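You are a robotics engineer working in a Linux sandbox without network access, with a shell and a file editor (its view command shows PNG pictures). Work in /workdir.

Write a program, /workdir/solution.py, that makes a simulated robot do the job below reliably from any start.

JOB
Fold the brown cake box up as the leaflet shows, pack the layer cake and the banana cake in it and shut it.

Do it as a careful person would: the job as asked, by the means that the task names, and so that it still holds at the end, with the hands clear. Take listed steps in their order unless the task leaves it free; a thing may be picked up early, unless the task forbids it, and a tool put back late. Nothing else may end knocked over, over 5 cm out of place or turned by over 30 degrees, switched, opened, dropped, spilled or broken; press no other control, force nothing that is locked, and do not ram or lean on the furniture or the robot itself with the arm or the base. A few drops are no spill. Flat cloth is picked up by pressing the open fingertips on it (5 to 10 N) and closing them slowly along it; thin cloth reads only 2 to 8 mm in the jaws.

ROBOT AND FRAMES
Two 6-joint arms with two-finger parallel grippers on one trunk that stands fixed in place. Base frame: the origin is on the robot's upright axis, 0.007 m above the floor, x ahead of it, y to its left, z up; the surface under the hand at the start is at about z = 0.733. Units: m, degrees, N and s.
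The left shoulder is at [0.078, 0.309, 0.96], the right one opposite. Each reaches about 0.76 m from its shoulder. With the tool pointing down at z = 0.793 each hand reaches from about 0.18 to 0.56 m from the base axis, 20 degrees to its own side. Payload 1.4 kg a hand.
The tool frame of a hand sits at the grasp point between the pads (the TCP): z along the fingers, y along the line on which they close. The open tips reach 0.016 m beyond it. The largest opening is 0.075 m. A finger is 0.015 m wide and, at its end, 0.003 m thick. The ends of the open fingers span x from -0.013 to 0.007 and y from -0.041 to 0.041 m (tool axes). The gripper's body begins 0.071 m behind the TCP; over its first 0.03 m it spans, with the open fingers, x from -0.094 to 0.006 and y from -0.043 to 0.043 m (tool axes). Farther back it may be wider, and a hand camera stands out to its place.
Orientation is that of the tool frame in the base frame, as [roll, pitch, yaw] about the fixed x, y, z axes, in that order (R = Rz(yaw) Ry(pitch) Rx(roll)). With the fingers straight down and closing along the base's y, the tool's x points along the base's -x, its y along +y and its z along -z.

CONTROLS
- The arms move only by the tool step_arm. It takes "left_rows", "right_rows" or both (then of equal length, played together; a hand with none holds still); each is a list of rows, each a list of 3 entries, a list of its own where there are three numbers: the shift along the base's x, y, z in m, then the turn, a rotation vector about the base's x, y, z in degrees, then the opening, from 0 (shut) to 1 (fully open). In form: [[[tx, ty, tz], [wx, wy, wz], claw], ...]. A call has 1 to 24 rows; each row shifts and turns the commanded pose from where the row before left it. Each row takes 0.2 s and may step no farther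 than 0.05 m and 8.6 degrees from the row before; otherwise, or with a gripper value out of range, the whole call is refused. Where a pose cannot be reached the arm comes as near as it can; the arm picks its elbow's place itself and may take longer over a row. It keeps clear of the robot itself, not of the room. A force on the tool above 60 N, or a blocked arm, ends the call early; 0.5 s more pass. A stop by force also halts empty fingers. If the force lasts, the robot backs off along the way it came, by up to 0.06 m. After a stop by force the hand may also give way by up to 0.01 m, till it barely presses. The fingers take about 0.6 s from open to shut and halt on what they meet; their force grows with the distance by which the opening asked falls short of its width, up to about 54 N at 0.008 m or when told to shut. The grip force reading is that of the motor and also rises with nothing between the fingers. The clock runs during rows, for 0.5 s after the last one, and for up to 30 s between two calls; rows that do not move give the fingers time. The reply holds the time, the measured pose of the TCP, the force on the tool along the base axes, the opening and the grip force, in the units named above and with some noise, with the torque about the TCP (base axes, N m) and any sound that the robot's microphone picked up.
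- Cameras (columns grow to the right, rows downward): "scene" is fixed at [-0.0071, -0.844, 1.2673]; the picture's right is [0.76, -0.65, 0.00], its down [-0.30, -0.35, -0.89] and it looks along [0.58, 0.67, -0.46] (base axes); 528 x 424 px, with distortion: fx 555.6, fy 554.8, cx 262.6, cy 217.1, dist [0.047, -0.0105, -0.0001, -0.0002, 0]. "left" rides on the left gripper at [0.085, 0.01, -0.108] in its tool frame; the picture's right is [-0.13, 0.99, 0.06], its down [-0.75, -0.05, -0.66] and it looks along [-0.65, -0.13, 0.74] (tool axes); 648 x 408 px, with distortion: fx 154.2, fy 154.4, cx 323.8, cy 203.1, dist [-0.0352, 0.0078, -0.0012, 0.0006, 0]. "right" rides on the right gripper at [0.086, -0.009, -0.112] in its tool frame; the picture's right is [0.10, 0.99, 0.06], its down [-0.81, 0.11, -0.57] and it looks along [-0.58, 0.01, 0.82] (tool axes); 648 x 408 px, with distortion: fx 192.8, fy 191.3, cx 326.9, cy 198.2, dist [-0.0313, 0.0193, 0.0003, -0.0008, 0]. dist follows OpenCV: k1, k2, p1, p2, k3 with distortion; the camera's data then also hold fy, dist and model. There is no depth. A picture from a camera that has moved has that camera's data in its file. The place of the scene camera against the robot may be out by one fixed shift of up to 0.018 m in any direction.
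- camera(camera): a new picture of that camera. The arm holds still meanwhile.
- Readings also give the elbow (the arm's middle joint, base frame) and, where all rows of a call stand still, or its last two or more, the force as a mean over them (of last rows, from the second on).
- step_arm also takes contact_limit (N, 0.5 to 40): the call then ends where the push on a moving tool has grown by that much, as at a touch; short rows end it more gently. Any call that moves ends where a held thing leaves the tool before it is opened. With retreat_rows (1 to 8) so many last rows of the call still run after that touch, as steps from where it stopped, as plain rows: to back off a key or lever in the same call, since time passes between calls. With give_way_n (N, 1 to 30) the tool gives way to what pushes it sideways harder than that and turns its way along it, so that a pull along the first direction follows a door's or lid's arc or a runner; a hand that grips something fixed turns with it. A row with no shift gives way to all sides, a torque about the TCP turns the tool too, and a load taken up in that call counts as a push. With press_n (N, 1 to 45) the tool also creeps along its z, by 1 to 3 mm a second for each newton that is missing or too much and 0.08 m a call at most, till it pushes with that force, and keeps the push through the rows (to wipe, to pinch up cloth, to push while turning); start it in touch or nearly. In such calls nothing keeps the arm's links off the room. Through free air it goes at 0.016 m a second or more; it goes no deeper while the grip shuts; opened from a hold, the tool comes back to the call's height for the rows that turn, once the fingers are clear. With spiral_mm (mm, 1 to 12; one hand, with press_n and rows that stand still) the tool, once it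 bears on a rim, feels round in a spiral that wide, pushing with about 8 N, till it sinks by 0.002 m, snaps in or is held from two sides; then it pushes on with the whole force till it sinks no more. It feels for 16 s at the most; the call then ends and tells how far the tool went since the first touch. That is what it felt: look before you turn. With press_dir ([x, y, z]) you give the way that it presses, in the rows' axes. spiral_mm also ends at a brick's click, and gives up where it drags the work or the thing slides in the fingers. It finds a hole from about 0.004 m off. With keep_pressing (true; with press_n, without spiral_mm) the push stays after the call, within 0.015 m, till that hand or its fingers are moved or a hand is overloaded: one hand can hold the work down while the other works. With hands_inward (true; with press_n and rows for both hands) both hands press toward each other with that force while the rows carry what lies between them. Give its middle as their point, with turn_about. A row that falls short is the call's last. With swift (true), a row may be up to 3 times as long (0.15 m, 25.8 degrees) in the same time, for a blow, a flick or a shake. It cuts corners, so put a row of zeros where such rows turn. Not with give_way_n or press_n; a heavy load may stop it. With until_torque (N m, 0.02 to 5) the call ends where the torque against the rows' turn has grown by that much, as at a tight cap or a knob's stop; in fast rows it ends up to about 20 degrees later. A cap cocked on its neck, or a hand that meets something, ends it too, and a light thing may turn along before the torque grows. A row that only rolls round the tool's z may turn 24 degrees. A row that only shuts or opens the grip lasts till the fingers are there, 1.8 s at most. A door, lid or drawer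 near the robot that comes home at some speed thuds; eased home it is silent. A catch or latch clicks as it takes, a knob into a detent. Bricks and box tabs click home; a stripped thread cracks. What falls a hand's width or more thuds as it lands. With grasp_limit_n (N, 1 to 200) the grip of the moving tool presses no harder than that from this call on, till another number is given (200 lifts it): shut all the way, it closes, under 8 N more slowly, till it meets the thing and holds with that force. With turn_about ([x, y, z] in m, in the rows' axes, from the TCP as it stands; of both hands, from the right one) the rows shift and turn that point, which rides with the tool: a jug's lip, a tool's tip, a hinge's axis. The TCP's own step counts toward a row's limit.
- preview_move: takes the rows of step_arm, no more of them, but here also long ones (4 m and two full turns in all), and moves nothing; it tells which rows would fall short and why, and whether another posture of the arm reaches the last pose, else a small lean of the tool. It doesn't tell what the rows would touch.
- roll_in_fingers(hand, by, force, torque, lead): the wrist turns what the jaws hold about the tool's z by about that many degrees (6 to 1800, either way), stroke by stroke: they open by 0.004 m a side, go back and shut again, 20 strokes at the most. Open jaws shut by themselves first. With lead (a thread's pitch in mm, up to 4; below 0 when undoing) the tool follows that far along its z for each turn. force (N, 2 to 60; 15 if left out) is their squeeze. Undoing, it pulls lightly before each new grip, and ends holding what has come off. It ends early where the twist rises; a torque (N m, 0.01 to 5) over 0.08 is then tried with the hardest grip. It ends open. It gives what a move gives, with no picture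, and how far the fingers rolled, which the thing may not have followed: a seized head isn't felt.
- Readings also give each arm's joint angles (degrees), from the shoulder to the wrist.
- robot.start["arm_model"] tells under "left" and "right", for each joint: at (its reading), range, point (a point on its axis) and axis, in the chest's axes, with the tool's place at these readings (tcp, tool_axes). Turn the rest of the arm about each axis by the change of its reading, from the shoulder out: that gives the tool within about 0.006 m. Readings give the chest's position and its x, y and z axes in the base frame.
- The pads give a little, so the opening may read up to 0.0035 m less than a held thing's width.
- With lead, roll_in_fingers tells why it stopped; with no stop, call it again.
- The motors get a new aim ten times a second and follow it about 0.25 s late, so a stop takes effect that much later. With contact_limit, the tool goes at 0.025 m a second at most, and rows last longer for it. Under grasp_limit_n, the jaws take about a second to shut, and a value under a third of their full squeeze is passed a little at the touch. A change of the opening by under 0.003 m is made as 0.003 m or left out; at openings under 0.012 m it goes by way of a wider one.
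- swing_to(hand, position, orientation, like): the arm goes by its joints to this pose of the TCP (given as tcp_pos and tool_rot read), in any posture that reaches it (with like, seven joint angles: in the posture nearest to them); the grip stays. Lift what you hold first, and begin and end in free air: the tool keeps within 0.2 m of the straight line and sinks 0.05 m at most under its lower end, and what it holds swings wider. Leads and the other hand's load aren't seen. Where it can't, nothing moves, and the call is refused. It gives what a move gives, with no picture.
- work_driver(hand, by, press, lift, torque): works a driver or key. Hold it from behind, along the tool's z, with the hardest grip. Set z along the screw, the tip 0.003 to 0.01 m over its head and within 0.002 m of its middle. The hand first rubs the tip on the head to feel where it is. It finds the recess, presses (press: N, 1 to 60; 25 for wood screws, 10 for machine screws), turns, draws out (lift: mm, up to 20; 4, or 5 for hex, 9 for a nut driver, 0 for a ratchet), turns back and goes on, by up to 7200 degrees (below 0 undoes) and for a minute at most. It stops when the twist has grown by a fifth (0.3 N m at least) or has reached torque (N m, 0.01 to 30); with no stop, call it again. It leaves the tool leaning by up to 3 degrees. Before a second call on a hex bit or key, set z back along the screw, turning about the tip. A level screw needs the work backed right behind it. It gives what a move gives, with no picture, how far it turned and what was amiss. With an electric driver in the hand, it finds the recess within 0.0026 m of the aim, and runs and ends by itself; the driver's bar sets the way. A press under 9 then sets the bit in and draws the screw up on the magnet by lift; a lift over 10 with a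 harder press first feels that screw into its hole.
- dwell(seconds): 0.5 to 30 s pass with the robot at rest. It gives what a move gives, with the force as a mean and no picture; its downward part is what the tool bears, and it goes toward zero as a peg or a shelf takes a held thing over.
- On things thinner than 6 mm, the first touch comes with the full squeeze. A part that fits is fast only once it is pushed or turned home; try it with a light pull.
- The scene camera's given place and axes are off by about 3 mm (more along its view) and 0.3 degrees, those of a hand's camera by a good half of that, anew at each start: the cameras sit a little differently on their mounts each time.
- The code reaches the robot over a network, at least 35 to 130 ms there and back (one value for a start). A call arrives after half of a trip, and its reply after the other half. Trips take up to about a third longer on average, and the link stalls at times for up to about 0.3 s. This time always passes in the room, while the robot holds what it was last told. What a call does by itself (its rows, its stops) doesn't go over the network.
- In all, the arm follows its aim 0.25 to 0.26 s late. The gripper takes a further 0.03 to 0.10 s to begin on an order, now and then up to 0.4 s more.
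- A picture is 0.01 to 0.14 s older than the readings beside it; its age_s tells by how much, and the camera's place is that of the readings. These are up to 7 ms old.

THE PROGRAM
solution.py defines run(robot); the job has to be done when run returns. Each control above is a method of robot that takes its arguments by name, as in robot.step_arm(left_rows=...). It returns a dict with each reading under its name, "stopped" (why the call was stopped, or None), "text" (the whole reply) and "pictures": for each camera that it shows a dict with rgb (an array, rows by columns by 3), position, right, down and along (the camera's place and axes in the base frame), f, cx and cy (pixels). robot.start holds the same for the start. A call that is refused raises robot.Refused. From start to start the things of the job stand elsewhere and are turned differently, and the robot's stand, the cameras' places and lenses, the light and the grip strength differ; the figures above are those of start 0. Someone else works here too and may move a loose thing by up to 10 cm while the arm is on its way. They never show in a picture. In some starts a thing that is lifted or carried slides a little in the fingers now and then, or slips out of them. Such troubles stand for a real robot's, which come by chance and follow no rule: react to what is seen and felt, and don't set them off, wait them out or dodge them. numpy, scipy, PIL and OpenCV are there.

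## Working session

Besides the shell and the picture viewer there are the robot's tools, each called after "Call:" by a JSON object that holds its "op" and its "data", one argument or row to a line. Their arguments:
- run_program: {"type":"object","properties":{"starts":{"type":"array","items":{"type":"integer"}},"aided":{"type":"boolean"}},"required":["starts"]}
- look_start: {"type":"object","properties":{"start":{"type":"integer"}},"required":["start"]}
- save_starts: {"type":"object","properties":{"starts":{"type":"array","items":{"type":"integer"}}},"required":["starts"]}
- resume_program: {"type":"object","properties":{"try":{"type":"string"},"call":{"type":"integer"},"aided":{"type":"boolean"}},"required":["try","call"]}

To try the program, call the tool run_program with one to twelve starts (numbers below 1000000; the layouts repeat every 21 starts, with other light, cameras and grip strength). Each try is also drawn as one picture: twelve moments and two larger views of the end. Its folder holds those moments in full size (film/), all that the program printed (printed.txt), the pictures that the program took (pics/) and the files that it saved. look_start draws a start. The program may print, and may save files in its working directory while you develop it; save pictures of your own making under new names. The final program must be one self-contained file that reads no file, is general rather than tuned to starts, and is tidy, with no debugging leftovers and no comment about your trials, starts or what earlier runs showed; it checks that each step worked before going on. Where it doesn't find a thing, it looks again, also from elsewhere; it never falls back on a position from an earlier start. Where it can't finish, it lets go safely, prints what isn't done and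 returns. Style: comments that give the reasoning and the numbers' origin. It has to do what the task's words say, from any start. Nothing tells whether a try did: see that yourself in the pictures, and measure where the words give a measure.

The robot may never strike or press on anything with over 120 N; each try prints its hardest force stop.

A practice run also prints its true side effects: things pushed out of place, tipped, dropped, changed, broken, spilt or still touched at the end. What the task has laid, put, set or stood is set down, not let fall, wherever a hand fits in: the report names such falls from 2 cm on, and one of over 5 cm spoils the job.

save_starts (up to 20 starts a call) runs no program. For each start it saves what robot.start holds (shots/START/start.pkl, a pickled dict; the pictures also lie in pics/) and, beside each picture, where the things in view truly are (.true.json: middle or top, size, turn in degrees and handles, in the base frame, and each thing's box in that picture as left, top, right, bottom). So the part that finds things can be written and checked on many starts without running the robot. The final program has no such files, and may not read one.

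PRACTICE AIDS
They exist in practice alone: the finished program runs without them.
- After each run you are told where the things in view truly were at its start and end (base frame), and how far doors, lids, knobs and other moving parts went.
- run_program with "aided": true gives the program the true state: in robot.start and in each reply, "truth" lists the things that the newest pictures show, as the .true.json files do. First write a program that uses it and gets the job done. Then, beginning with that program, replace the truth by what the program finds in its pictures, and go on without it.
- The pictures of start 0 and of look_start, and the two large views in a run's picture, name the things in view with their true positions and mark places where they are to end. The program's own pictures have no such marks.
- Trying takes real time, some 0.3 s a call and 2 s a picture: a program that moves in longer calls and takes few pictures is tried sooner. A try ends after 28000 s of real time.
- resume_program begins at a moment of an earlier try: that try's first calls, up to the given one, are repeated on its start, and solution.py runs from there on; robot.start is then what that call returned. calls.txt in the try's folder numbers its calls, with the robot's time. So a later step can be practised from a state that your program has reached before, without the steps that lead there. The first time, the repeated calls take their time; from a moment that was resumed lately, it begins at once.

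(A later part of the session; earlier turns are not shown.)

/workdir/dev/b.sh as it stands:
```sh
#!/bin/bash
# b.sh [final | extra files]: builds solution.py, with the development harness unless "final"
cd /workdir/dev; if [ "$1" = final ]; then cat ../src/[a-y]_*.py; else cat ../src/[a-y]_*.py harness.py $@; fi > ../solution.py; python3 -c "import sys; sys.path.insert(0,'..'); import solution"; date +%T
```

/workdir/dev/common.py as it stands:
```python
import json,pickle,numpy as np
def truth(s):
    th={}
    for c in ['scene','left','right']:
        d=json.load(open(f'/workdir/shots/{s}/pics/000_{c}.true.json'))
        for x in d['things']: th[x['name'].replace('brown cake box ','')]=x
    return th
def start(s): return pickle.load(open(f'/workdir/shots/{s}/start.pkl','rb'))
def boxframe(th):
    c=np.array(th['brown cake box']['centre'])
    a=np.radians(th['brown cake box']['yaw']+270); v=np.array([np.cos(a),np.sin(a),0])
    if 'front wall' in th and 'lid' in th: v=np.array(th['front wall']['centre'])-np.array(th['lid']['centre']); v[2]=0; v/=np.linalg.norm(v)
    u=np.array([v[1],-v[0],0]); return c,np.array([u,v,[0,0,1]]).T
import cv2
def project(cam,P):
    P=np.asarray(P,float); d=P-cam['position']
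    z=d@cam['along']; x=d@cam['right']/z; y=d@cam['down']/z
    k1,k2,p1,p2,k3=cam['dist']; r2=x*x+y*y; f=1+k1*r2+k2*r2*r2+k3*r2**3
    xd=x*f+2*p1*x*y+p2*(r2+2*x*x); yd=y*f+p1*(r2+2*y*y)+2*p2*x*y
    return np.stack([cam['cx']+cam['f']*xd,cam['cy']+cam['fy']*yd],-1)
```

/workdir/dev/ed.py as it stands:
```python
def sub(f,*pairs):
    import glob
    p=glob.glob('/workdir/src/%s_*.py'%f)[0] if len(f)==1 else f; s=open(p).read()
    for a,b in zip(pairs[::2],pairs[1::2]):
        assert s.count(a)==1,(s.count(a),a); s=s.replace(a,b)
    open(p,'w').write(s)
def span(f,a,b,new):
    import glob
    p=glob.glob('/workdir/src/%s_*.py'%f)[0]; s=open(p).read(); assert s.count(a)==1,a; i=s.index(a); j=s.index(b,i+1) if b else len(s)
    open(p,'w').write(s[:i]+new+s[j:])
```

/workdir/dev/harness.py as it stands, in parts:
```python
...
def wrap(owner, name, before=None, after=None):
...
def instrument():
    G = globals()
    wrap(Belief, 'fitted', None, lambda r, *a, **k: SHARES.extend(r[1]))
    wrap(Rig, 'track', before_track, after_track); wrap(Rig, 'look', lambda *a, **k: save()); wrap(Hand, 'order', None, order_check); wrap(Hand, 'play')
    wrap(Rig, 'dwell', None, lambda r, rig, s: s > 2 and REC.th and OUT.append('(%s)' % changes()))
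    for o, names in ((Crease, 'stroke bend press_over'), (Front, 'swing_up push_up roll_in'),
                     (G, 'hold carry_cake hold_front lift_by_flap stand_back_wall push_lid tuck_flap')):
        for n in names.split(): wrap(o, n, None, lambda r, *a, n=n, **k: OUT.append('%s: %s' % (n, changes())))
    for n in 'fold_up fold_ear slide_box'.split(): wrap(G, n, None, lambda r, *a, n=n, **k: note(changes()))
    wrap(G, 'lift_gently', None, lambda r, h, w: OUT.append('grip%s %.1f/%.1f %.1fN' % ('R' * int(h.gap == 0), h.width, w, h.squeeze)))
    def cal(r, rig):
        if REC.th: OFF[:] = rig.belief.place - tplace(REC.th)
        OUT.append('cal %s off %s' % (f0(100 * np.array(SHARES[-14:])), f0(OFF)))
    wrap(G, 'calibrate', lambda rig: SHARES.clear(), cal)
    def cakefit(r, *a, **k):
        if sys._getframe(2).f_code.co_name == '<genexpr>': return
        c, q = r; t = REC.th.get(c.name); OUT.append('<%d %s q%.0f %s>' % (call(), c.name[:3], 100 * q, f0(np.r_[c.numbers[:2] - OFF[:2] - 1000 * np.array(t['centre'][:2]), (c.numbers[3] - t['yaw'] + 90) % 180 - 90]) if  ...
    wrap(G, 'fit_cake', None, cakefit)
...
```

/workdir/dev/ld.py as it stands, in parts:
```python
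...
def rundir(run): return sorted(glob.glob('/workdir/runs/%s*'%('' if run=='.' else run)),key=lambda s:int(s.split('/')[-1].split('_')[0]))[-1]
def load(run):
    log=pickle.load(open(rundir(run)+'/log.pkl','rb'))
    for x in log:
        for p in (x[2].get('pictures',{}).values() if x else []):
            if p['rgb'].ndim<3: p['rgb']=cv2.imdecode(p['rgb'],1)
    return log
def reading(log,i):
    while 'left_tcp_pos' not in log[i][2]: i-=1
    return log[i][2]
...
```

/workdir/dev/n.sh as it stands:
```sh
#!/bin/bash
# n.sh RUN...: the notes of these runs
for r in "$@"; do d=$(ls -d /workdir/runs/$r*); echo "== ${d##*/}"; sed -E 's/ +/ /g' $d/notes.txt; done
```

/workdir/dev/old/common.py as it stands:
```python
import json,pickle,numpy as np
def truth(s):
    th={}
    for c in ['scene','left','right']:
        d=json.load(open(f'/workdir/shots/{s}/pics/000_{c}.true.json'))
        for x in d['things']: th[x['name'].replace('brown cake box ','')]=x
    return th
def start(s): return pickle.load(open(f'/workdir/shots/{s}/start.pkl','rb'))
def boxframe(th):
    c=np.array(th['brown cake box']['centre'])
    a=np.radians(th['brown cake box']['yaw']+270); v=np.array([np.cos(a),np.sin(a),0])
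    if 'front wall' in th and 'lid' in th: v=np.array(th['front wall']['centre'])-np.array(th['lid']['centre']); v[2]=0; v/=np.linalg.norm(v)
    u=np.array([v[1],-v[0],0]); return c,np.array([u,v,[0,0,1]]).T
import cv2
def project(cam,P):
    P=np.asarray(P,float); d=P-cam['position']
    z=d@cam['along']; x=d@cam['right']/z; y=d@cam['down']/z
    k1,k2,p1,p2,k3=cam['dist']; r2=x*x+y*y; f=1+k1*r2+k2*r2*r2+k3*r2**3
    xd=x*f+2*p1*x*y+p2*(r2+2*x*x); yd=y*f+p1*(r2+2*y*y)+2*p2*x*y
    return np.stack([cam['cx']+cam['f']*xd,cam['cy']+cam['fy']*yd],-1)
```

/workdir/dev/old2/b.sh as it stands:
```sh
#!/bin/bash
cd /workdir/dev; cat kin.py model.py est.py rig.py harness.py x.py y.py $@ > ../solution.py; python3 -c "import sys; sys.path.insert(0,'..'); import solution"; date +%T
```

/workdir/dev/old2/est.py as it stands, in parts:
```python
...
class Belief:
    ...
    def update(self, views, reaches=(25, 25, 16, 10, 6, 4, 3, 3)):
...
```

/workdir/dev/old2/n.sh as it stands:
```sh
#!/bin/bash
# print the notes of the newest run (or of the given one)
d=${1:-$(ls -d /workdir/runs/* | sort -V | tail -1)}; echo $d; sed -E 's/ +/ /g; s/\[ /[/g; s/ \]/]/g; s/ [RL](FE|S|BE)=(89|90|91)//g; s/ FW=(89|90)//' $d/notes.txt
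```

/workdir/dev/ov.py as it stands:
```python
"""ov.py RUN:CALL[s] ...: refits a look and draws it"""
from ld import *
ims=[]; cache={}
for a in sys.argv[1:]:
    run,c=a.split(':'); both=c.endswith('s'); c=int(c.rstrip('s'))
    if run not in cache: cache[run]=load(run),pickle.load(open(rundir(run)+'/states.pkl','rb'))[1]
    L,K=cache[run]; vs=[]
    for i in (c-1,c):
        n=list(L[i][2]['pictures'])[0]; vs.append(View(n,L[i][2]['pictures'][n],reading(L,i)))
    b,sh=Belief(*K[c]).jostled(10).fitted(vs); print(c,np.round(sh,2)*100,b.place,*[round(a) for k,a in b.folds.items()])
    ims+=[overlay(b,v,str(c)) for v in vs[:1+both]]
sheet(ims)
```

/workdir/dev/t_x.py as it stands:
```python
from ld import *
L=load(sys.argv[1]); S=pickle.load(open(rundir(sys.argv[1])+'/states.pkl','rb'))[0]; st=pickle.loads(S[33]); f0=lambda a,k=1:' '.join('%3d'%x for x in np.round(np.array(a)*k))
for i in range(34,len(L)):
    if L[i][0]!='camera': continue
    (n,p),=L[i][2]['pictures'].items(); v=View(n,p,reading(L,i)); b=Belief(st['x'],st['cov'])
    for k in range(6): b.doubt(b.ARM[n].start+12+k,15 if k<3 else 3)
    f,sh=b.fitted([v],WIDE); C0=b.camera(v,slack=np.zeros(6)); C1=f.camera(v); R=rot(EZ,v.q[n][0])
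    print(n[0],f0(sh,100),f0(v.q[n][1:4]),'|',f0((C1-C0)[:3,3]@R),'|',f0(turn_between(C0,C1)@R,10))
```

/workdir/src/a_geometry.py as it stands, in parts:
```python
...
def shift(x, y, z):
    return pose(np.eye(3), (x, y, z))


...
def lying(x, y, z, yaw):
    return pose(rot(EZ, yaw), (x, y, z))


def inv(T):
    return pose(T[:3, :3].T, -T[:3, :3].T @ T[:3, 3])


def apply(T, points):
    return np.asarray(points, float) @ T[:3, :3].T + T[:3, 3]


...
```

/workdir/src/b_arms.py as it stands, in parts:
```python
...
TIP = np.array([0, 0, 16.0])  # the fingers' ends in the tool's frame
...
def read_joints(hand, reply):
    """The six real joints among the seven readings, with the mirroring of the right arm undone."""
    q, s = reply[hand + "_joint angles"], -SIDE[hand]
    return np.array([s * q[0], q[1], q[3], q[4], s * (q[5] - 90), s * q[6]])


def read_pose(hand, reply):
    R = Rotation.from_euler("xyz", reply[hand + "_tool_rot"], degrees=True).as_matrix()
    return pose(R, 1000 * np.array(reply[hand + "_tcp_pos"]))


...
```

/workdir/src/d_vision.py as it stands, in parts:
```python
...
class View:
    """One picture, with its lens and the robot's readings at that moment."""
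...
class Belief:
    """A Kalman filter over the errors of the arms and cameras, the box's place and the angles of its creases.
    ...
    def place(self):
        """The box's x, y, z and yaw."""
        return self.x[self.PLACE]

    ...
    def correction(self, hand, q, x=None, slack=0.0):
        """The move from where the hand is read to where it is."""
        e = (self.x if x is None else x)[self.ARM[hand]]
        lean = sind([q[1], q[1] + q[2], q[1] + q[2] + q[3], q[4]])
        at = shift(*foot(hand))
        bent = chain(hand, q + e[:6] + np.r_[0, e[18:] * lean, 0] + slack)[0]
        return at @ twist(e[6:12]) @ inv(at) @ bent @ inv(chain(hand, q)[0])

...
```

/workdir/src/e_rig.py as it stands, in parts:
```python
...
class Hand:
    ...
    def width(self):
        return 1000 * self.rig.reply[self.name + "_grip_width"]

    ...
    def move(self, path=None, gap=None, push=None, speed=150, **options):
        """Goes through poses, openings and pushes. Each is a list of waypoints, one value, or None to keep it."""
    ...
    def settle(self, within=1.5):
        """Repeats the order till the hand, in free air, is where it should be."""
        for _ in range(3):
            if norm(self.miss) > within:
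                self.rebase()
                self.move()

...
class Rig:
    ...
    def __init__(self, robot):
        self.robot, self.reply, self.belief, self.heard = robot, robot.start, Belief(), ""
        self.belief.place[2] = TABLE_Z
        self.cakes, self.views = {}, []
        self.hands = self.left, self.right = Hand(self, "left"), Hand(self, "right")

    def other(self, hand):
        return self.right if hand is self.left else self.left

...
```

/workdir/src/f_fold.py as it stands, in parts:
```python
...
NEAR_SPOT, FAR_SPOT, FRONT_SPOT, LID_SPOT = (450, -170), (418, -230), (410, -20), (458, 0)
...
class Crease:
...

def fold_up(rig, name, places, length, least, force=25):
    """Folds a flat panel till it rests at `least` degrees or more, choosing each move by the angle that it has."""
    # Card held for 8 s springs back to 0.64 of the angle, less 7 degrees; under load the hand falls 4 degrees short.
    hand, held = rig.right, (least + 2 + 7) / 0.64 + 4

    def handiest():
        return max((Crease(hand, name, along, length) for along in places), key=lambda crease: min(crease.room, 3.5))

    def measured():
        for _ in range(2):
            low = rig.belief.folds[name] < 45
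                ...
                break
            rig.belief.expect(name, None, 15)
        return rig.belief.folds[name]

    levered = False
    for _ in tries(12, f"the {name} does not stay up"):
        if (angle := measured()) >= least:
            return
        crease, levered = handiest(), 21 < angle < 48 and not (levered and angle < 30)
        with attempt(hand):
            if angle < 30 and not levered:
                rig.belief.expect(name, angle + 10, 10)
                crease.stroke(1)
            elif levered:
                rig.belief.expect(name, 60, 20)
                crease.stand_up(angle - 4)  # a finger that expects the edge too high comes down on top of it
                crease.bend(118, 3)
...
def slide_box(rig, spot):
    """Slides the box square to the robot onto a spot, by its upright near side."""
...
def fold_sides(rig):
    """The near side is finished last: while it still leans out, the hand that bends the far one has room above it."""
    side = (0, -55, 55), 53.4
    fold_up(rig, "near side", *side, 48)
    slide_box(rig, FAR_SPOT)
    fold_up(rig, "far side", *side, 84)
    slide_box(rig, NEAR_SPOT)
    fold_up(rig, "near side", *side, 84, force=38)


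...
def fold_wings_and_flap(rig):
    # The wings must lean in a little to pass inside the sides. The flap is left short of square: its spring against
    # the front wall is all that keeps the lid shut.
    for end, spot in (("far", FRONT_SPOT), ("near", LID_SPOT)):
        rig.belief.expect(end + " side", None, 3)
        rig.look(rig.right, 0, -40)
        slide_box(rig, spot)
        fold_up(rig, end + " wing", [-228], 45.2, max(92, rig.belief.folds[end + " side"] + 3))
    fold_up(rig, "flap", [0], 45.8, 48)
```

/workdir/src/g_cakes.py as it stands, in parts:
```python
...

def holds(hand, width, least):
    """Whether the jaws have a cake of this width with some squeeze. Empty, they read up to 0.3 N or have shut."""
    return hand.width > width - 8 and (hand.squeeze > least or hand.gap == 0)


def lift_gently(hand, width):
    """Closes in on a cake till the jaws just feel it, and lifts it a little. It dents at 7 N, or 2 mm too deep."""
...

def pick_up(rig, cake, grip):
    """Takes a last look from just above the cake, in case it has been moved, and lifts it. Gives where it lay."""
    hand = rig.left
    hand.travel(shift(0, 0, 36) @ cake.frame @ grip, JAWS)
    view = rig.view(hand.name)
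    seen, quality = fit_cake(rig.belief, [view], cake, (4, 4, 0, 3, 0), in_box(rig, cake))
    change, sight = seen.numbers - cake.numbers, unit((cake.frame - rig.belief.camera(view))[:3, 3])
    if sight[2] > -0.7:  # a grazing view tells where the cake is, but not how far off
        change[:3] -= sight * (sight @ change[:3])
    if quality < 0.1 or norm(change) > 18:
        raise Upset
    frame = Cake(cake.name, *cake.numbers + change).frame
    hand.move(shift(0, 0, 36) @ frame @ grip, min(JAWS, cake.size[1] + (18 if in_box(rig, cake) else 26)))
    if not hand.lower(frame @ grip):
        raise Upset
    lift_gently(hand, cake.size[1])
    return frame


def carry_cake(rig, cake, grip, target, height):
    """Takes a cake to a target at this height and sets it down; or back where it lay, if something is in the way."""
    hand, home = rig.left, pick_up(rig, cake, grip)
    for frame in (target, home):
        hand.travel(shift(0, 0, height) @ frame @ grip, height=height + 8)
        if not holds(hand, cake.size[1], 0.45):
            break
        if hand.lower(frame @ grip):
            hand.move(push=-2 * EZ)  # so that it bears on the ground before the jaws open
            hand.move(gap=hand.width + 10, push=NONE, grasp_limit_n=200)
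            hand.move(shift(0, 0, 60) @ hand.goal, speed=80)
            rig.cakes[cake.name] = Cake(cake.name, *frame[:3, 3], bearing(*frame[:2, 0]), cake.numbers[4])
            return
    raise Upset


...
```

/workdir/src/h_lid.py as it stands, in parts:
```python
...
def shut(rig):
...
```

Call:
{"op": "resume_program", "data": {
  "try": "062_start12",
  "call": 399,
  "aided": true
}}

```text
start 12: the program ran to its end; ended at 725 s after 57 calls; force stops 0; side effects: none; picture: runs/063_start12/film.png
truly, at the start (base frame, m): brown cake box middle [0.505, -0.137, 0.739], turned 176.0 degrees; layer cake middle [0.547, 0.326, 0.753], turned -21.0 degrees; brown cake box inside top [0.505, -0.139, 0.74], turned 176.0 degrees; banana cake middle [0.537, 0.208, 0.753], turned -7.0 degrees; brown cake box lid flap middle [0.483, -0.446, 0.739], turned to 0.0 degrees (shut 90.0, open 0.0); brown cake box right lid wing middle [0.383, -0.344, 0.739], turned to 0.0 degrees (shut 90.0, open 0.0); brown cake box lid middle [0.49, -0.348, 0.739], turned to 0.0 degrees (shut 90.0, open 0.0); brown cake box right back ear middle [0.38, -0.237, 0.739], turned to 0.0 degrees (shut 90.0, open 0.0); brown cake box left lid wing middle [0.597, -0.359, 0.739], turned to 0.0 degrees (shut 90.0, open 0.0); brown cake box back wall middle [0.497, -0.245, 0.739], turned to -0.0 degrees (shut 90.0, open 0.0); brown cake box left back ear middle [0.615, -0.253, 0.739], turned to 0.0 degrees (shut 90.0, open 0.0); brown cake box right side middle [0.387, -0.129, 0.739], turned to 0.0 degrees (shut 90.0, open 0.0)
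truly, at the end (base frame, m): brown cake box middle [0.414, -0.021, 0.739], turned -179.0 degrees; layer cake middle [0.6, 0.309, 0.753], turned 2.0 degrees; brown cake box inside top [0.414, -0.022, 0.741], turned -179.0 degrees; banana cake middle [0.601, 0.128, 0.753], turned -17.0 degrees; brown cake box lid flap middle [0.419, -0.33, 0.739], turned to 0.0 degrees (shut 90.0, open 0.0); brown cake box right lid wing middle [0.31, -0.237, 0.739], turned to 0.3 degrees (shut 90.0, open 0.0); brown cake box lid middle [0.417, -0.232, 0.739], turned to -0.0 degrees (shut 90.0, open 0.0); brown cake box right front ear middle [0.35, 0.057, 0.766], turned to 89.6 degrees (shut 90.0, open 0.0); brown cake box wall top middle [0.412, 0.058, 0.793], turned to 81.8 degrees (shut 90.0, open 0.0); brown cake box left lid wing middle [0.525, -0.233, 0.739], turned to 0.2 degrees (shut 90.0, open 0.0); brown cake box front wall middle [0.412, 0.061, 0.766], turned to 89.5 degrees (shut 90.0, open 0.0); brown cake box inner wall middle [0.413, 0.054, 0.767], turned to 97.3 degrees (shut 90.0, open 0.0); brown cake box back wall middle [0.416, -0.129, 0.739], turned to 0.0 degrees (shut 90.0, open 0.0); brown cake box right back ear middle [0.352, -0.1, 0.766], turned to 90.3 degrees (shut 90.0, open 0.0); brown cake box left front ear middle [0.474, 0.059, 0.765], turned to 89.6 degrees (shut 90.0, open 0.0); brown cake box left back ear middle [0.477, -0.098, 0.765], turned to 90.2 degrees (shut 90.0, open 0.0)
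truly, parts that move: brown cake box lid flap turns from 90 (shut) to 0 (open) degrees: 0 at the start, 0 to 0 on the way, 0 at the end; brown cake box right lid wing turns from 90 (shut) to 0 (open) degrees: 0 at the start, 0 to 0.3 on the way, 0.3 at the end; brown cake box lid turns from 90 (shut) to 0 (open) degrees: 0 at the start, -0.1 to 0.7 on the way, -0 at the end; brown cake box right back ear turns from 90 (shut) to 0 (open) degrees: 0 at the start, -10.7 to 153.6 on the way, 90.3 at the end; brown cake box left lid wing turns from 90 (shut) to 0 (open) degrees: 0 at the start, 0 to 0.2 on the way, 0.2 at the end; brown cake box back wall turns from 90 (shut) to 0 (open) degrees: -0 at the start, -0.8 to 0.7 on the way, 0 at the end; brown cake box left back ear turns from 90 (shut) to 0 (open) degrees: 0 at the start, -55 to 153.3 on the way, 90.2 at the end; brown cake box right side turns from 90 (shut) to 0 (open) degrees: 0 at the start, 0 to 139.8 on the way, 88.8 at the end
The box is folded, packed and shut.
```

```bash
cd /workdir/dev && ./n.sh 063 | cut -c1-400; ./py tr.py 063 left 423 456 front top inner 'near front ear' 'near side' | cut -c1-88 | grep -v ' st '
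```

```text
== 063_start12
[452] <403 98,100 2,0,0 TO~10> swing_up: nfe=97 ffe=103 FR=91 TO=56 IN=22 (ns=87 ffe=91 TO=74) LEFT {446 heard: click, click} roll_in: nfe=90 TO=82 IN=97 #4 done
[456] END cpu 1
423 4 g30 w31 6N -2,80,42 -2,60,65 F -1,-6,-11 | 90.9 56.4 19.2 96.3 84.2 d1,-2,0,0 
424 4 g30 w30 7N -2,79,38 -3,60,61 F 0,-3,-14 | 90.6 71.8 21.4 97.8 86.4 d1,-2,0,0 
425 dw w30 6N -1,80,38 -1,61,61 F -2,-4,-14 | 90.5 74.0 19.9 97.7 86.8 d1,-2,0,0 
426 7 g46 w47 1N -10,83,13 -10,42,35 F 2,-3,-5 | 90.6 95.6 24.9 93.4 90.2 d1,-2,0,0 
427 5 g42 w41 1N -17,86,11 -17,46,22 F 5,-4,-4 | 90.2 97.7 37.5 91.5 90.4 d1,-2,0,0 
428 5 g39 w38 2N -20,89,14 -20,51,14 F 8,-6,-3 | 90.5 98.3 45.4 90.4 90.4 d1,-2,0,0 
429 2 g36 w35 4N -9,81,15 -9,46,16 F -1,0,-2 | 90.4 98.1 47.9 90.0 90.4 d1,-2,0,0 
430 1 g31 w33 2N -9,82,16 -9,49,16 F 0,1,0 | 90.4 97.4 51.0 89.9 90.4  STOP
432 1 g31 w30 2N -10,82,16 -10,52,16 F 0,-1,-5 | 90.3 97.6 53.6 89.8 90.4 d1,-2,0,0 
433 1 g31 w30 3N -16,87,16 -16,56,15 F 5,-4,-5 | 90.3 97.8 53.6 89.8 90.4 d1,-2,0,0 
434 1 g33 w31 2N -12,84,14 -12,53,14 F 2,-2,-4 | 90.2 97.7 54.0 89.8 90.4 d1,-2,0,0 
435 1 g33 w32 2N -11,83,4 -11,51,4 F 2,-1,-4 | 90.2 97.6 56.8 89.7 90.4 d1,-2,0,0 
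436 1 g33 w31 2N -13,84,3 -13,53,3 F 4,-2,-5 | 90.1 97.4 57.0 89.7 90.4 d1,-2,0,0 
437 3 g23 w25 26N -10,83,3 -10,58,3 F 1,-1,0 | 89.3 92.1 69.1 89.6 89.4 d1,-2,0,0 
438 1 g23 w24 15N -1,81,3 0,57,4 F -5,3,2 | 88.8 88.0 75.5 89.5 89.3 d1,-2,0,0 
439 1 g0 w10 48N -16,88,2 -16,78,2 F 6,-4,0 | 89.9 69.5 108.9 89.9 88.2 d1,-2,0,0 
440 8 g0 w8 50N -13,85,3 -14,76,3 F 4,-3,-4 | 90.0 72.7 107.5 89.6 88.4 d3,1,0,1 
441 dw w8 51N -12,84,3 -12,75,3 F 3,-2,-4 | 90.0 72.8 107.5 89.6 88.5 d3,1,0,1 
442 1 g23 w23 0N -7,85,6 -7,62,7 F 0,0,0 | 89.7 75.1 103.8 89.6 88.5 d3,1,0,1 
443 1 g23 w23 0N -3,84,14 -3,61,15 F -4,3,2 | 89.7 75.9 103.1 89.6 88.5 d3,1,0,1 
444 1 g23 w23 0N -9,88,19 -9,65,19 F 0,0,0 | 89.6 76.4 102.7 89.6 88.6 d3,1,0,1 
445 1 g0 w9 12N -11,84,20 -11,75,20 F 1,-2,0 | 89.7 77.8 102.5 89.6 88.7 d3,1,0,1 
446 8 g0 w9 13N -12,85,20 -12,76,20 F 2,-2,-3 | 89.7 80.3 100.1 89.6 88.7 d3,0,0,1 
447 dw w9 12N -11,85,20 -11,76,20 F 2,-3,-4 | 89.7 80.3 100.1 89.6 88.7 d3,0,0,1 
448 12 g0 w9 13N -7,82,9 -7,73,9 F 0,-1,-22 | 89.7 82.2 98.2 89.7 88.8 d3,0,0,1 
449 12 g14 w14 1N -8,83,17 -8,69,17 F -2,0,0 | 89.5 81.8 97.3 89.6 88.8 d3,0,0,1 
450 1 g75 w75 0N -9,114,16 -10,39,16 F 0,0,2 | 89.5 81.8 97.3 89.6 88.8 d3,0,0,1 
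451 2 g75 w75 0N -8,119,71 -9,44,71 F 2,0,3 | 89.5 81.8 97.3 89.6 88.8 d3,0,0,1 
452 10 g75 w75 0N -65,386,155 -104,322,155 F -6,1,0 | 89.5 81.8 97.3 89.6 88.8 d3,0,0,1 
453 1 g75 w75 0N -68,393,154 -107,329,154 F -5,1,-1 | 89.5 81.8 97.3 89.6 88.8 d3,0,0,1 
```

```bash
cd /workdir/dev && cat > t_g8.py <<'E'
"""t_g8.py RUN a b [cake]: fingertip in the true cake's frame"""
from ld import *
run,a,b=sys.argv[1:4]; name=(sys.argv+['layer'])[4]+' cake'; L=pickle.load(open(rundir(run)+'/log.pkl','rb')); S,K=pickle.load(open(rundir(run)+'/states.pkl','rb')); a,b=int(a),int(b)
st=pickle.loads(S[max(k for k in S if k<=a)]); B=Belief(st['x'],st['cov']); th={}; o=[]
for i,x in enumerate(L[:b]):
    if not x: continue
    n,k,r=x; th.update({x['name']:x for x in r.get('truth',[])})
    if i<a or 'left_grip_width' not in r: continue
    c=th[name]; T=B.correction('left',read_joints('left',r))@read_pose('left',r); F=lying(*(1000*np.array(c['centre'][:2])+st['off'][:2]),B.place[2]-1.5,c['yaw']); T=inv(F)@T
    if not o: o.append('z%s y%s'%(np.round(T[:3,2],2).tolist(),np.round(T[:3,1],2).tolist()))
    o.append('%d %.1f/%.1f tip%s cz%.0f t%d%s'%(i,r['left_grip_width']*1e3,r['left_grip_force'],','.join('%.0f'%v for v in apply(T,TIP)),1000*c['centre'][2],c['tilt'],' STOP'*bool(r['stopped'])))
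print(' | '.join(o))
E
./py t_g8.py 062_start6 77 83; ./py t_g8.py 055_start6 71 86; ./py t_g8.py 047_start6 53 61; ./py t_g8.py 047_start6 82 89
```

```text
z[-0.5, -0.01, -0.87] y[0.02, -1.0, -0.0] | 77 44.8/2.5 tip1,1,11 cz754 t0 | 78 44.8/2.4 tip1,1,14 cz754 t1 | 79 44.8/2.6 tip1,0,20 cz754 t0 | 80 44.8/3.0 tip-0,1,24 cz754 t0 | 81 44.5/0.1 tip-23,30,45 cz754 t0 STOP | 82 44.5/0.0 tip-15,32,36 cz754 t0
z[-0.5, 0.01, -0.87] y[-0.02, -1.0, 0.0] | 71 45.6/2.4 tip1,2,10 cz754 t0 | 72 45.4/1.7 tip2,1,16 cz754 t0 | 73 45.4/0.8 tip2,2,23 cz754 t0 | 74 45.4/0.9 tip0,3,20 cz754 t0 | 75 51.5/0.1 tip-1,1,21 cz754 t0 | 76 45.0/3.0 tip-3,2,21 cz754 t0 | 77 44.8/2.7 tip-2,2,22 cz754 t0 | 78 45.0/3.0 tip-7,3,31 cz754 t0 | 79 44.8/2.3 tip-8,4,31 cz754 t0 | 80 45.0/2.7 tip-8,3,30 cz754 t0 | 81 45.0/2.3 tip-9,3,29 cz754 t0 | 82 45.0/3.8 tip-9,3,28 cz754 t0 | 83 45.0/2.5 tip-9,4,25 cz754 t0 | 84 45.0/2.4 tip-9,4,17 cz754 t0 | 85 44.8/3.0 tip-7,4,9 cz754 t0
z[-0.5, 0.0, -0.87] y[0.0, -1.0, -0.0] | 53 43.9/8.1 tip-0,3,9 cz754 t0 | 54 43.1/5.9 tip0,2,9 cz754 t0 | 55 43.3/6.8 tip1,1,11 cz754 t0 | 56 43.3/6.8 tip0,-1,13 cz757 t1 | 57 43.3/6.1 tip-1,-1,17 cz760 t1 | 58 43.3/7.0 tip-1,-2,22 cz764 t2 | 59 43.3/6.2 tip-1,-2,22 cz764 t2 | 60 43.3/6.6 tip-0,-0,16 cz759 t3
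z[-0.5, 0.01, -0.86] y[-0.0, -1.0, -0.0] | 82 43.3/6.6 tip-1,1,12 cz754 t0 | 83 43.3/7.4 tip-1,1,12 cz754 t0 | 84 43.3/6.4 tip-2,-0,13 cz754 t0 | 85 43.3/6.6 tip-2,2,13 cz754 t0 | 86 43.3/6.2 tip-2,1,19 cz760 t1 | 87 43.3/6.9 tip-2,1,24 cz765 t2 | 88 43.3/6.4 tip-2,1,24 cz765 t2
```

```bash
cd /workdir/dev && cat > /tmp/e1.py <<'E'
import sys; sys.path.insert(0,'/workdir/dev')
from ed import *
span('g','def holds','def pick_up','''def holds(hand, width):
    """Whether the jaws have a cake of this width. Empty, they read up to 0.3 N or have shut."""
    return hand.width > width - 8 and hand.squeeze > 0.6


def grip_gently(hand, width, squeeze):
    """Closes in on a cake till the jaws press it with this force, or up to 2 N more."""
    # A force limit is passed at the touch, so the jaws go by width instead. They step by whole mm from where they are,
    # 3 at the least, and may make a late step twice. So only the least step ever touches, and near the cake each one
    # reaches 1 mm farther than the last, or 2 if it is soft. It is asked for short, so that a touch prompts no other.
    touches = 0
    while hand.width > width - 7 and touches < 10:
        hand.move(gap=hand.width - 2.7)
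        touches += hand.squeeze > 1.2
        if hand.squeeze > squeeze:
            if abs(hand.goal[2, 1]) > 0.1:  # jaws that lean across the cake have to follow it as it turns into them
                hand.move(gap=0, grasp_limit_n=squeeze - 1.5)
            return
        if hand.width < width + 7 or hand.squeeze > 1.2:
            hand.move(gap=hand.width + (5 if touches < 4 else 4))
            hand.move(gap=hand.width - 2.7)
    raise Upset


''')
sub('g','''    lift_gently(hand, cake.size[1])
''','''    grip_gently(hand, cake.size[1], rig.cake_squeeze)
    hand.move(shift(0, 0, 14) @ hand.goal, speed=60)
    hand.settle(9)
''','''        if not holds(hand, cake.size[1], 0.45):
''','''        if not holds(hand, cake.size[1]):
            rig.cake_squeeze = min(7.0, rig.cake_squeeze + 1.2)
''')
sub('e','''        self.cakes, self.views = {}, []
''','''        self.cakes, self.views = {}, []
        self.cake_squeeze = 4.6  # lifts a cake unless the pads are very slick; it dents from 7 N on
''')
sub('f','def fold_up(rig, name, places, length, least, force=25):','def fold_up(rig, name, places, length, least, spot=None, force=25):',
'choosing each move by the angle that it has."""','''choosing each move by the angle that it has.
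    The box is kept on its spot meanwhile: under slick pads it creeps, and the table's edge is near."""''',
'''        crease, levered = handiest(),''','''        if spot:
            slide_box(rig, spot)
        crease, levered = handiest(),''',
'''    fold_up(rig, "far side", *side, 84)
''','''    fold_up(rig, "far side", *side, 84, FAR_SPOT)
''','*side, 84, force=38)','*side, 84, NEAR_SPOT, force=38)',
'''+ " side"] + 3))''','''+ " side"] + 3), spot)''','45.8, 48)','45.8, 48, LID_SPOT)')
sub('/workdir/dev/harness.py',"wrap(G, 'lift_gently', None, lambda r, h, w:","wrap(G, 'grip_gently', None, lambda r, h, w, f:")
E
python3 /tmp/e1.py; ./b.sh; grep -n -i "squeeze\|grip_force\|lift_gently" mock.py; sed -n '/^FITS/p;/^WIDE/p' ../src/d_vision.py; ./n.sh 062_start11 | sed -n '1p;5p' | cut -c1-520; ./py ov.py 062_start11:221 062_start11:221s >/dev/null
```

```text
18:42:54
15:                s.T[h]=S.pose(S.rot(w,np.linalg.norm(w))@s.T[h][:3,:3],s.T[h][:3,3]+1000*np.array(t)); r[h+'_grip_width']=max(g*0.075,.044 if s.lim==1 else .002); r[h+'_grip_force']=2
FITS = 0.62  # the share of the outline that a fit must find; a wrong fit can match about half
== 062_start11
[164] <164 84,70 2,0,0> box416,-225,749,0
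```

View /tmp/a.png

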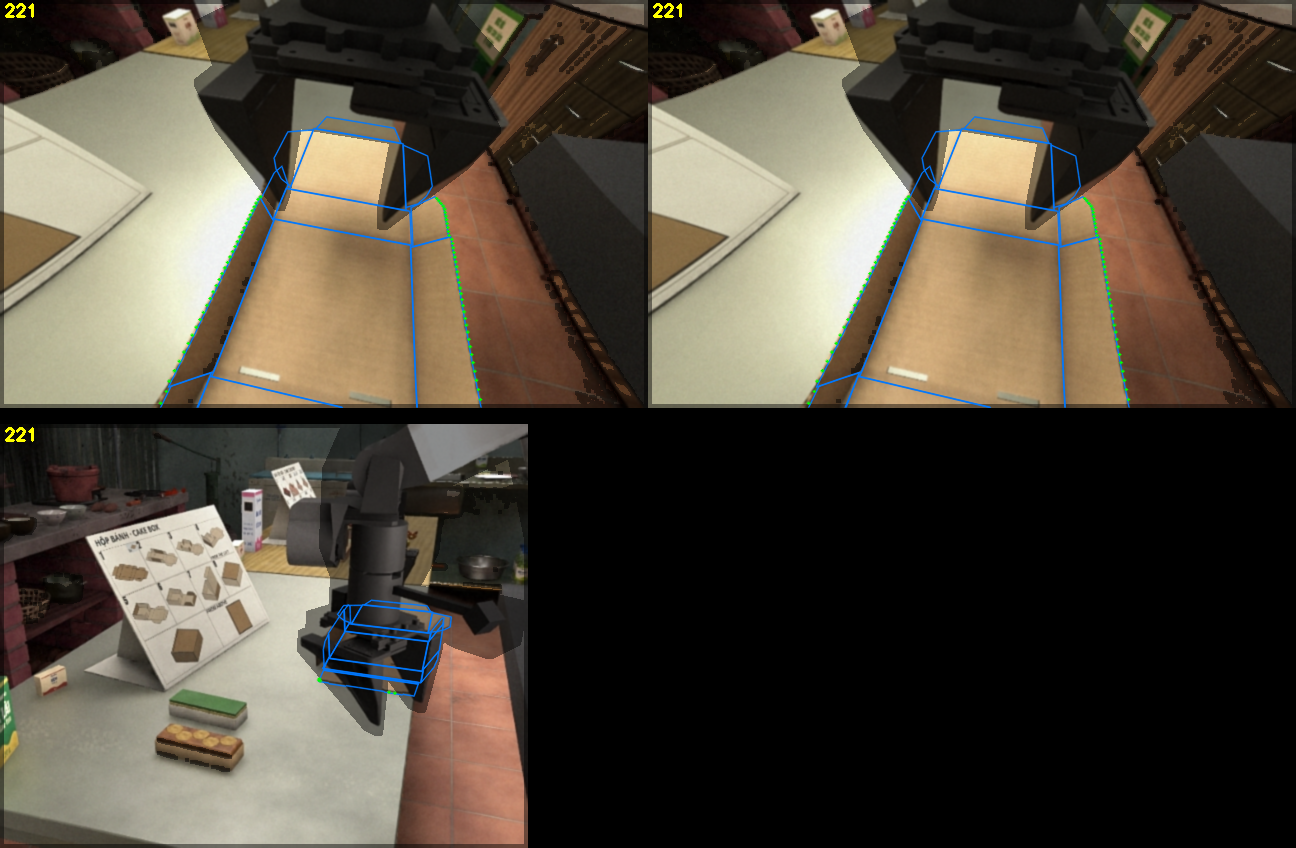

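```bash
cd /workdir/dev && grep -n -B22 -A14 "clipped" ../src/d_vision.py | sed -n '1,75p' | cut -d- -f2- | cut -c1-190; head -c 900 t_track.py
```

```text
        g = 1 + r2 * (k1 + r2 * (k2 + r2 * k3)) + 2 * np.clip(p1 * y + p2 * x, -0.01, 0.01)
        return np.stack([lens["cx"] + lens["f"] * (x * g + p2 * r2), lens["cy"] + lens.get("fy", lens["f"]) * (y * g + p1 * r2)], -1)

    def shows(self, P):
        """Which points in the camera's frame are in the picture and not behind the robot."""
        return (norm(P[..., :2]) < 2.3 * (P[..., 2] - 10)) & (sample(self.clear, np.atleast_3d(self.project(P).T).T) > 0.99).reshape(P.shape[:-1])

    def paint(self, outlines, scale=1.0, convex=False):
        """The mask that these outlines, in the camera's frame, cover."""
        mask = np.zeros([int(n * scale) for n in self.shape], np.uint8)
        px = np.int32(16 * ((self.project(np.vstack(outlines)) + 0.5) * scale - 0.5))
        for part in np.split(px, np.cumsum([len(outline) for outline in outlines])[:-1]):
            if len(part) > 2:
                cv2.fillPoly(mask, [cv2.convexHull(part) if convex else part], 1, shift=4)
        return mask

    def balance(self, region, percent=60):
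        """Counts hues from the table's, taken as the least brown part of a region."""
        hue = self.hue[(region > 0) & (self.clear > 0)]
        if len(hue) > 50:
            warmth = hue[:, 0] - hue[:, 1]
            self.hue = self.hue - np.median(hue[warmth <= np.percentile(warmth, percent)], 0)
75:        clipped = self.rgb[..., 0] > 248  # where red is overexposed, blue alone has to tell brown from grey
76:        self.hue[clipped, 0] = np.maximum(self.hue[clipped, 0], self.hue[clipped, 1] * BROWN[0] / BROWN[1])

    def beyond_table(self, camera):
        """The pixels that look at the room behind the table. The lens's distortion does not matter here."""
        rows, columns = np.indices(self.shape)
        rays = np.dstack([columns - self.lens["cx"], rows - self.lens["cy"], 0 * rows + self.lens["f"]]) @ camera[:3, :3].T
        hits = camera[:3, 3] + rays * (TABLE_Z - camera[2, 3]) / np.minimum(rays[..., 2:], -1e-3)
        return (np.abs(hits[..., :2] - (400, -180)) > (380, 580)).any(-1)

    def mark_card(self, region, camera):
        """Marks the card, learning its shade in this picture from the brown pixels of a region."""
        hue = self.hue[(region > 0) & (self.clear > 0)]
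        hue = hue[likeness(hue, 0.7 * BROWN) > 0.5]
        shade = np.median(hue, 0) if len(hue) > 200 else BROWN
        self.card = likeness(self.hue, shade * min(1, 0.27 / norm(shade)))
"""t_track.py every move RUN...: tracks recorded looks from displaced priors"""
from ld import *
from multiprocessing import Pool
cv2.setNumThreads(1)
every,move=int(sys.argv[1]),float(sys.argv[2]); SH=[]; f0=Belief.fitted
def f1(*a,**k): r=f0(*a,**k); SH.append(r[1]); return r
Belief.fitted=f1
def one(run):
    L=load(run); K=pickle.load(open(rundir(run)+'/states.pkl','rb'))[1]; rng=np.random.default_rng(1); out=[]
    for c in [c for c in K if 'scene' in L[c][2].get('pictures',{}) and L[c-1][0]=='camera'][::-every][::-1]:
        def go(d):
            vs=[View(n,p,reading(L,i)) for i in (c-1,c) for n,p in L[i][2]['pictures'].items()]
            rig=Rig.__new__(Rig); rig.belief=Belief(*K[c]); rig.belief.place[:]+=d; SH.clear(); ok=rig.track(vs); return ok,rig.belief.place,'/'.join('%d'%(100*s) for s in SH[-1])
        ok,p,s=go(0)
        if move:
            a=rng.uniform(0,360); r=r
```

```bash
cd /workdir/dev && sed -n '/^BROWN/,/^def grow/p' ../src/d_vision.py | head -22 | cut -c1-170; sed -n '/    def mark_card/,/^class Belief/p' ../src/d_vision.py | sed -n '6,14p' | cut -c1-170; cat > /tmp/t.py <<'E'
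from ld import *
L=load('062_start11'); p=L[220][2]['pictures']['right']; v=View('right',p,reading(L,220))
for x,y in ((340,150),(340,190),(425,205),(350,300),(340,110),(230,220),(400,150),(100,150),(255,190)): print((x,y),v.rgb[y,x].round(),(100*v.hue[y,x]).round())
E
cp /tmp/t.py t_x.py; ./py t_x.py
```

```text
BROWN = np.array([0.14, -0.20])
# How far across the model's outline each round of a fit looks (px). An uncalibrated hand is off by up to 25 px.
NARROW, WIDE = (8, 6, 4, 3, 3), (25, 25, 16, 10, 6, 4, 3, 3)
# A picture's own slack in degrees a joint: small for the camera that the work goes by, larger for those that only help.
STEADY, LOOSE = 0.15, 0.4
TABLE_Z = 737.0  # about the task's figure; the fit finds the true height
FITS = 0.62  # the share of the outline that a fit must find; a wrong fit can match about half


def sample(image, px):
    px = px.astype(np.float32)
    return cv2.remap(image, px[..., 0], px[..., 1], cv2.INTER_LINEAR, borderMode=cv2.BORDER_REPLICATE)


def grow(mask, pixels):
        self.card = likeness(self.hue, shade * min(1, 0.27 / norm(shade)))
        # Light from the card makes deep shadows brown. They cannot be told from its underside, so both are left out.
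        light = self.rgb.sum(-1)
        gloom = np.uint8((self.card > 0.5) & (light < 0.4 * np.average(light, weights=self.card * region + 1e-9)))
        self.clear *= 1 - grow(cv2.morphologyEx(gloom, cv2.MORPH_OPEN, np.ones((2, 2))), 1)
        votes = np.minimum(2 * self.card - 1, ~self.beyond_table(camera))  # the room has brown things of its own
        self.votes = cv2.resize(votes * self.clear, (self.shape[1] // 2, self.shape[0] // 2), interpolation=cv2.INTER_AREA)


(340, 150) [188. 153. 108.] [ 20. -33.]
(340, 190) [203. 167. 119.] [ 19. -32.]
(425, 205) [241. 242. 228.] [-1. -6.]
(350, 300) [224. 226. 192.] [ -1. -16.]
(340, 110) [204. 167. 119.] [ 19. -32.]
(230, 220) [41. 36. 29.] [ 11. -18.]
(400, 150) [99. 71. 46.] [ 29. -38.]
(100, 150) [58. 35. 26.] [ 42. -23.]
(255, 190) [166. 138. 104.] [ 17. -27.]
```

```bash
cd /workdir/dev && sed -i 's/v.rgb\[y,x\]/v.rgb[407-y,647-x]/; s/v.hue\[y,x\]/v.hue[407-y,647-x]/' t_x.py && sed -i 's/(400,150),(100,150),(255,190)/(345,122),(345,135),(470,250),(480,350),(200,300)/' t_x.py; ./py t_x.py; sed -n '/    def outline/,/^    def fitted/p' ../src/d_vision.py | cut -c1-175
```

```text
(340, 150) [242. 218. 164.] [ 10. -27.]
(340, 190) [227. 190. 139.] [ 17. -30.]
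(425, 205) [194. 157. 109.] [ 20. -35.]
(350, 300) [172. 140.  97.] [ 20. -34.]
(340, 110) [237. 238. 207.] [ -0. -14.]
(230, 220) [240. 242. 242.] [-1.  0.]
(345, 122) [243. 227. 173.] [  7. -26.]
(345, 135) [245. 227. 174.] [  7. -25.]
(470, 250) [150.  92.  67.] [ 46. -29.]
(480, 350) [101.  64.  46.] [ 41. -30.]
(200, 300) [240. 242. 238.] [-1. -2.]
    def outline(self, view, T, frames):
        """The model's edge points that border on the background: panel, place, pixel and outward normal of each."""
        eye, parts = inv(T)[:3, 3], []
        for k, (name, F) in enumerate(frames.items()):
            P, out = apply(F, MARKS[name][0]), MARKS[name][1] @ F[:3, :3].T
            # A cut edge is bright enough to count as card only where it faces up; else the visible face's end shows.
            lit = (((eye - P) * out).sum(1) > 0) & (out[:, 2] > 0.3)
            face = np.sign((eye - P) @ F[:3, 2]) * np.where(lit, -1, 1)
            parts.append((np.full(len(P), k), P + np.outer(face * CARD / 2, F[:3, 2]), out, np.cross(F[:3, 2], out)))
        panel, P, out, along = (np.concatenate(part) for part in zip(*parts))
        px = view.project(apply(T, P))
        normal = unit(view.project(apply(T, P + along)) - px) @ [[0, -1], [1, 0]]
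        spread = (normal * (view.project(apply(T, P + out)) - px)).sum(1)
        normal *= np.sign(spread)[:, None]
        beyond = px[:, None] + np.array([2.2, 3.5, 6])[:, None] * normal[:, None]
        covered = sample(self.silhouette(view, T, frames, faces=(-CARD / 2, CARD / 2)), beyond).any(1)
        end_on = np.abs((unit(eye - P) * along).sum(1)) > 0.93
        keep = view.shows(apply(T, P)) & ~covered & ~end_on & (np.abs(spread) > 0.08)
        return panel[keep], P[keep], px[keep], normal[keep]

    def edges(self, view, slopes, x, reach):
        """Looks across the model's outline for the card's edge. Gives the misses (px), their slopes and the number sought."""
        C, frames = self.camera(view, x), self.frames(x)
        panel, P, px, normal = self.outline(view, inv(C), frames)
        if len(P) == 0:
            return np.zeros(0), np.zeros((0, len(x) + 6)), 0
        offsets = np.arange(-reach - 3, reach + 3.1, 0.5)
        lines = px[:, None] + offsets[:, None] * normal[:, None]
        card, colour = sample(view.card, lines), sample(view.rgb, lines)
        step = card[:, 1:-11] * (1 - card[:, 11:-1]) * sample(view.clear, lines)[:, 6:-6]
        contrast = norm(colour[:, 5:-7] - colour[:, 7:-5])
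        i = np.arange(len(P))
        j = np.clip((step * contrast ** (0.3 if reach > 6 else 1)).argmax(1), 1, step.shape[1] - 2)
        a, b, c = contrast[i, j - 1], contrast[i, j], contrast[i, j + 1]
        miss = offsets[6 + j] + 0.5 * np.clip(0.5 * (a - c) / np.minimum(a - 2 * b + c, -1e-3), -1, 1)

        seen = apply(inv(C), P)
        G = np.stack([((view.project(seen + 0.01 * e) - px) * normal).sum(1) / 0.01 for e in np.eye(3)], 1)
        J = np.hstack([G, np.cross(seen, G)]) @ slopes
        G = G @ C[:3, :3].T
        J[:, self.PLACE] = np.c_[G, np.radians(np.cross(P - x[self.PLACE][:3], G)[:, 2])]
        for k, name in enumerate(frames):
            while name != "base":
                parent, at, axis, _ = PANELS[name]
                lever = np.cross(frames[name][:3, :3] @ axis, P[panel == k] - apply(frames[name], at))
                J[panel == k, self.FOLDS.start + CREASES.index(name)] = np.radians((lever * G[panel == k]).sum(1))
                name = parent
        found = step[i, j] > 0.3
        # Against a brown floor or under tinted light, hue fails. That is no fault of the fit if some edge is there.
        sharp = (np.abs(offsets[6 + contrast.argmax(1)]) < 2) & (contrast.max(1) > 15)
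        return miss[found], J[found], len(P) - np.maximum(0.8 * sharp, 0.5 * (card.min(1) > 0.3))[~found].sum()

    def fitted(self, views, reaches=NARROW):
```

```bash
cd /workdir/dev && sed -i "s/r\[h+'_grip_force'\]=2/r[h+'_grip_force']=8/; s/if s.lim==1 else/if s.lim<6 else/" mock.py && ./py mock.py 4 | tail -2 | cut -c1-200; ./b.sh
```

```text
The box is folded, packed and shut.
4 790 138 4 cpu 9
18:44:58
```

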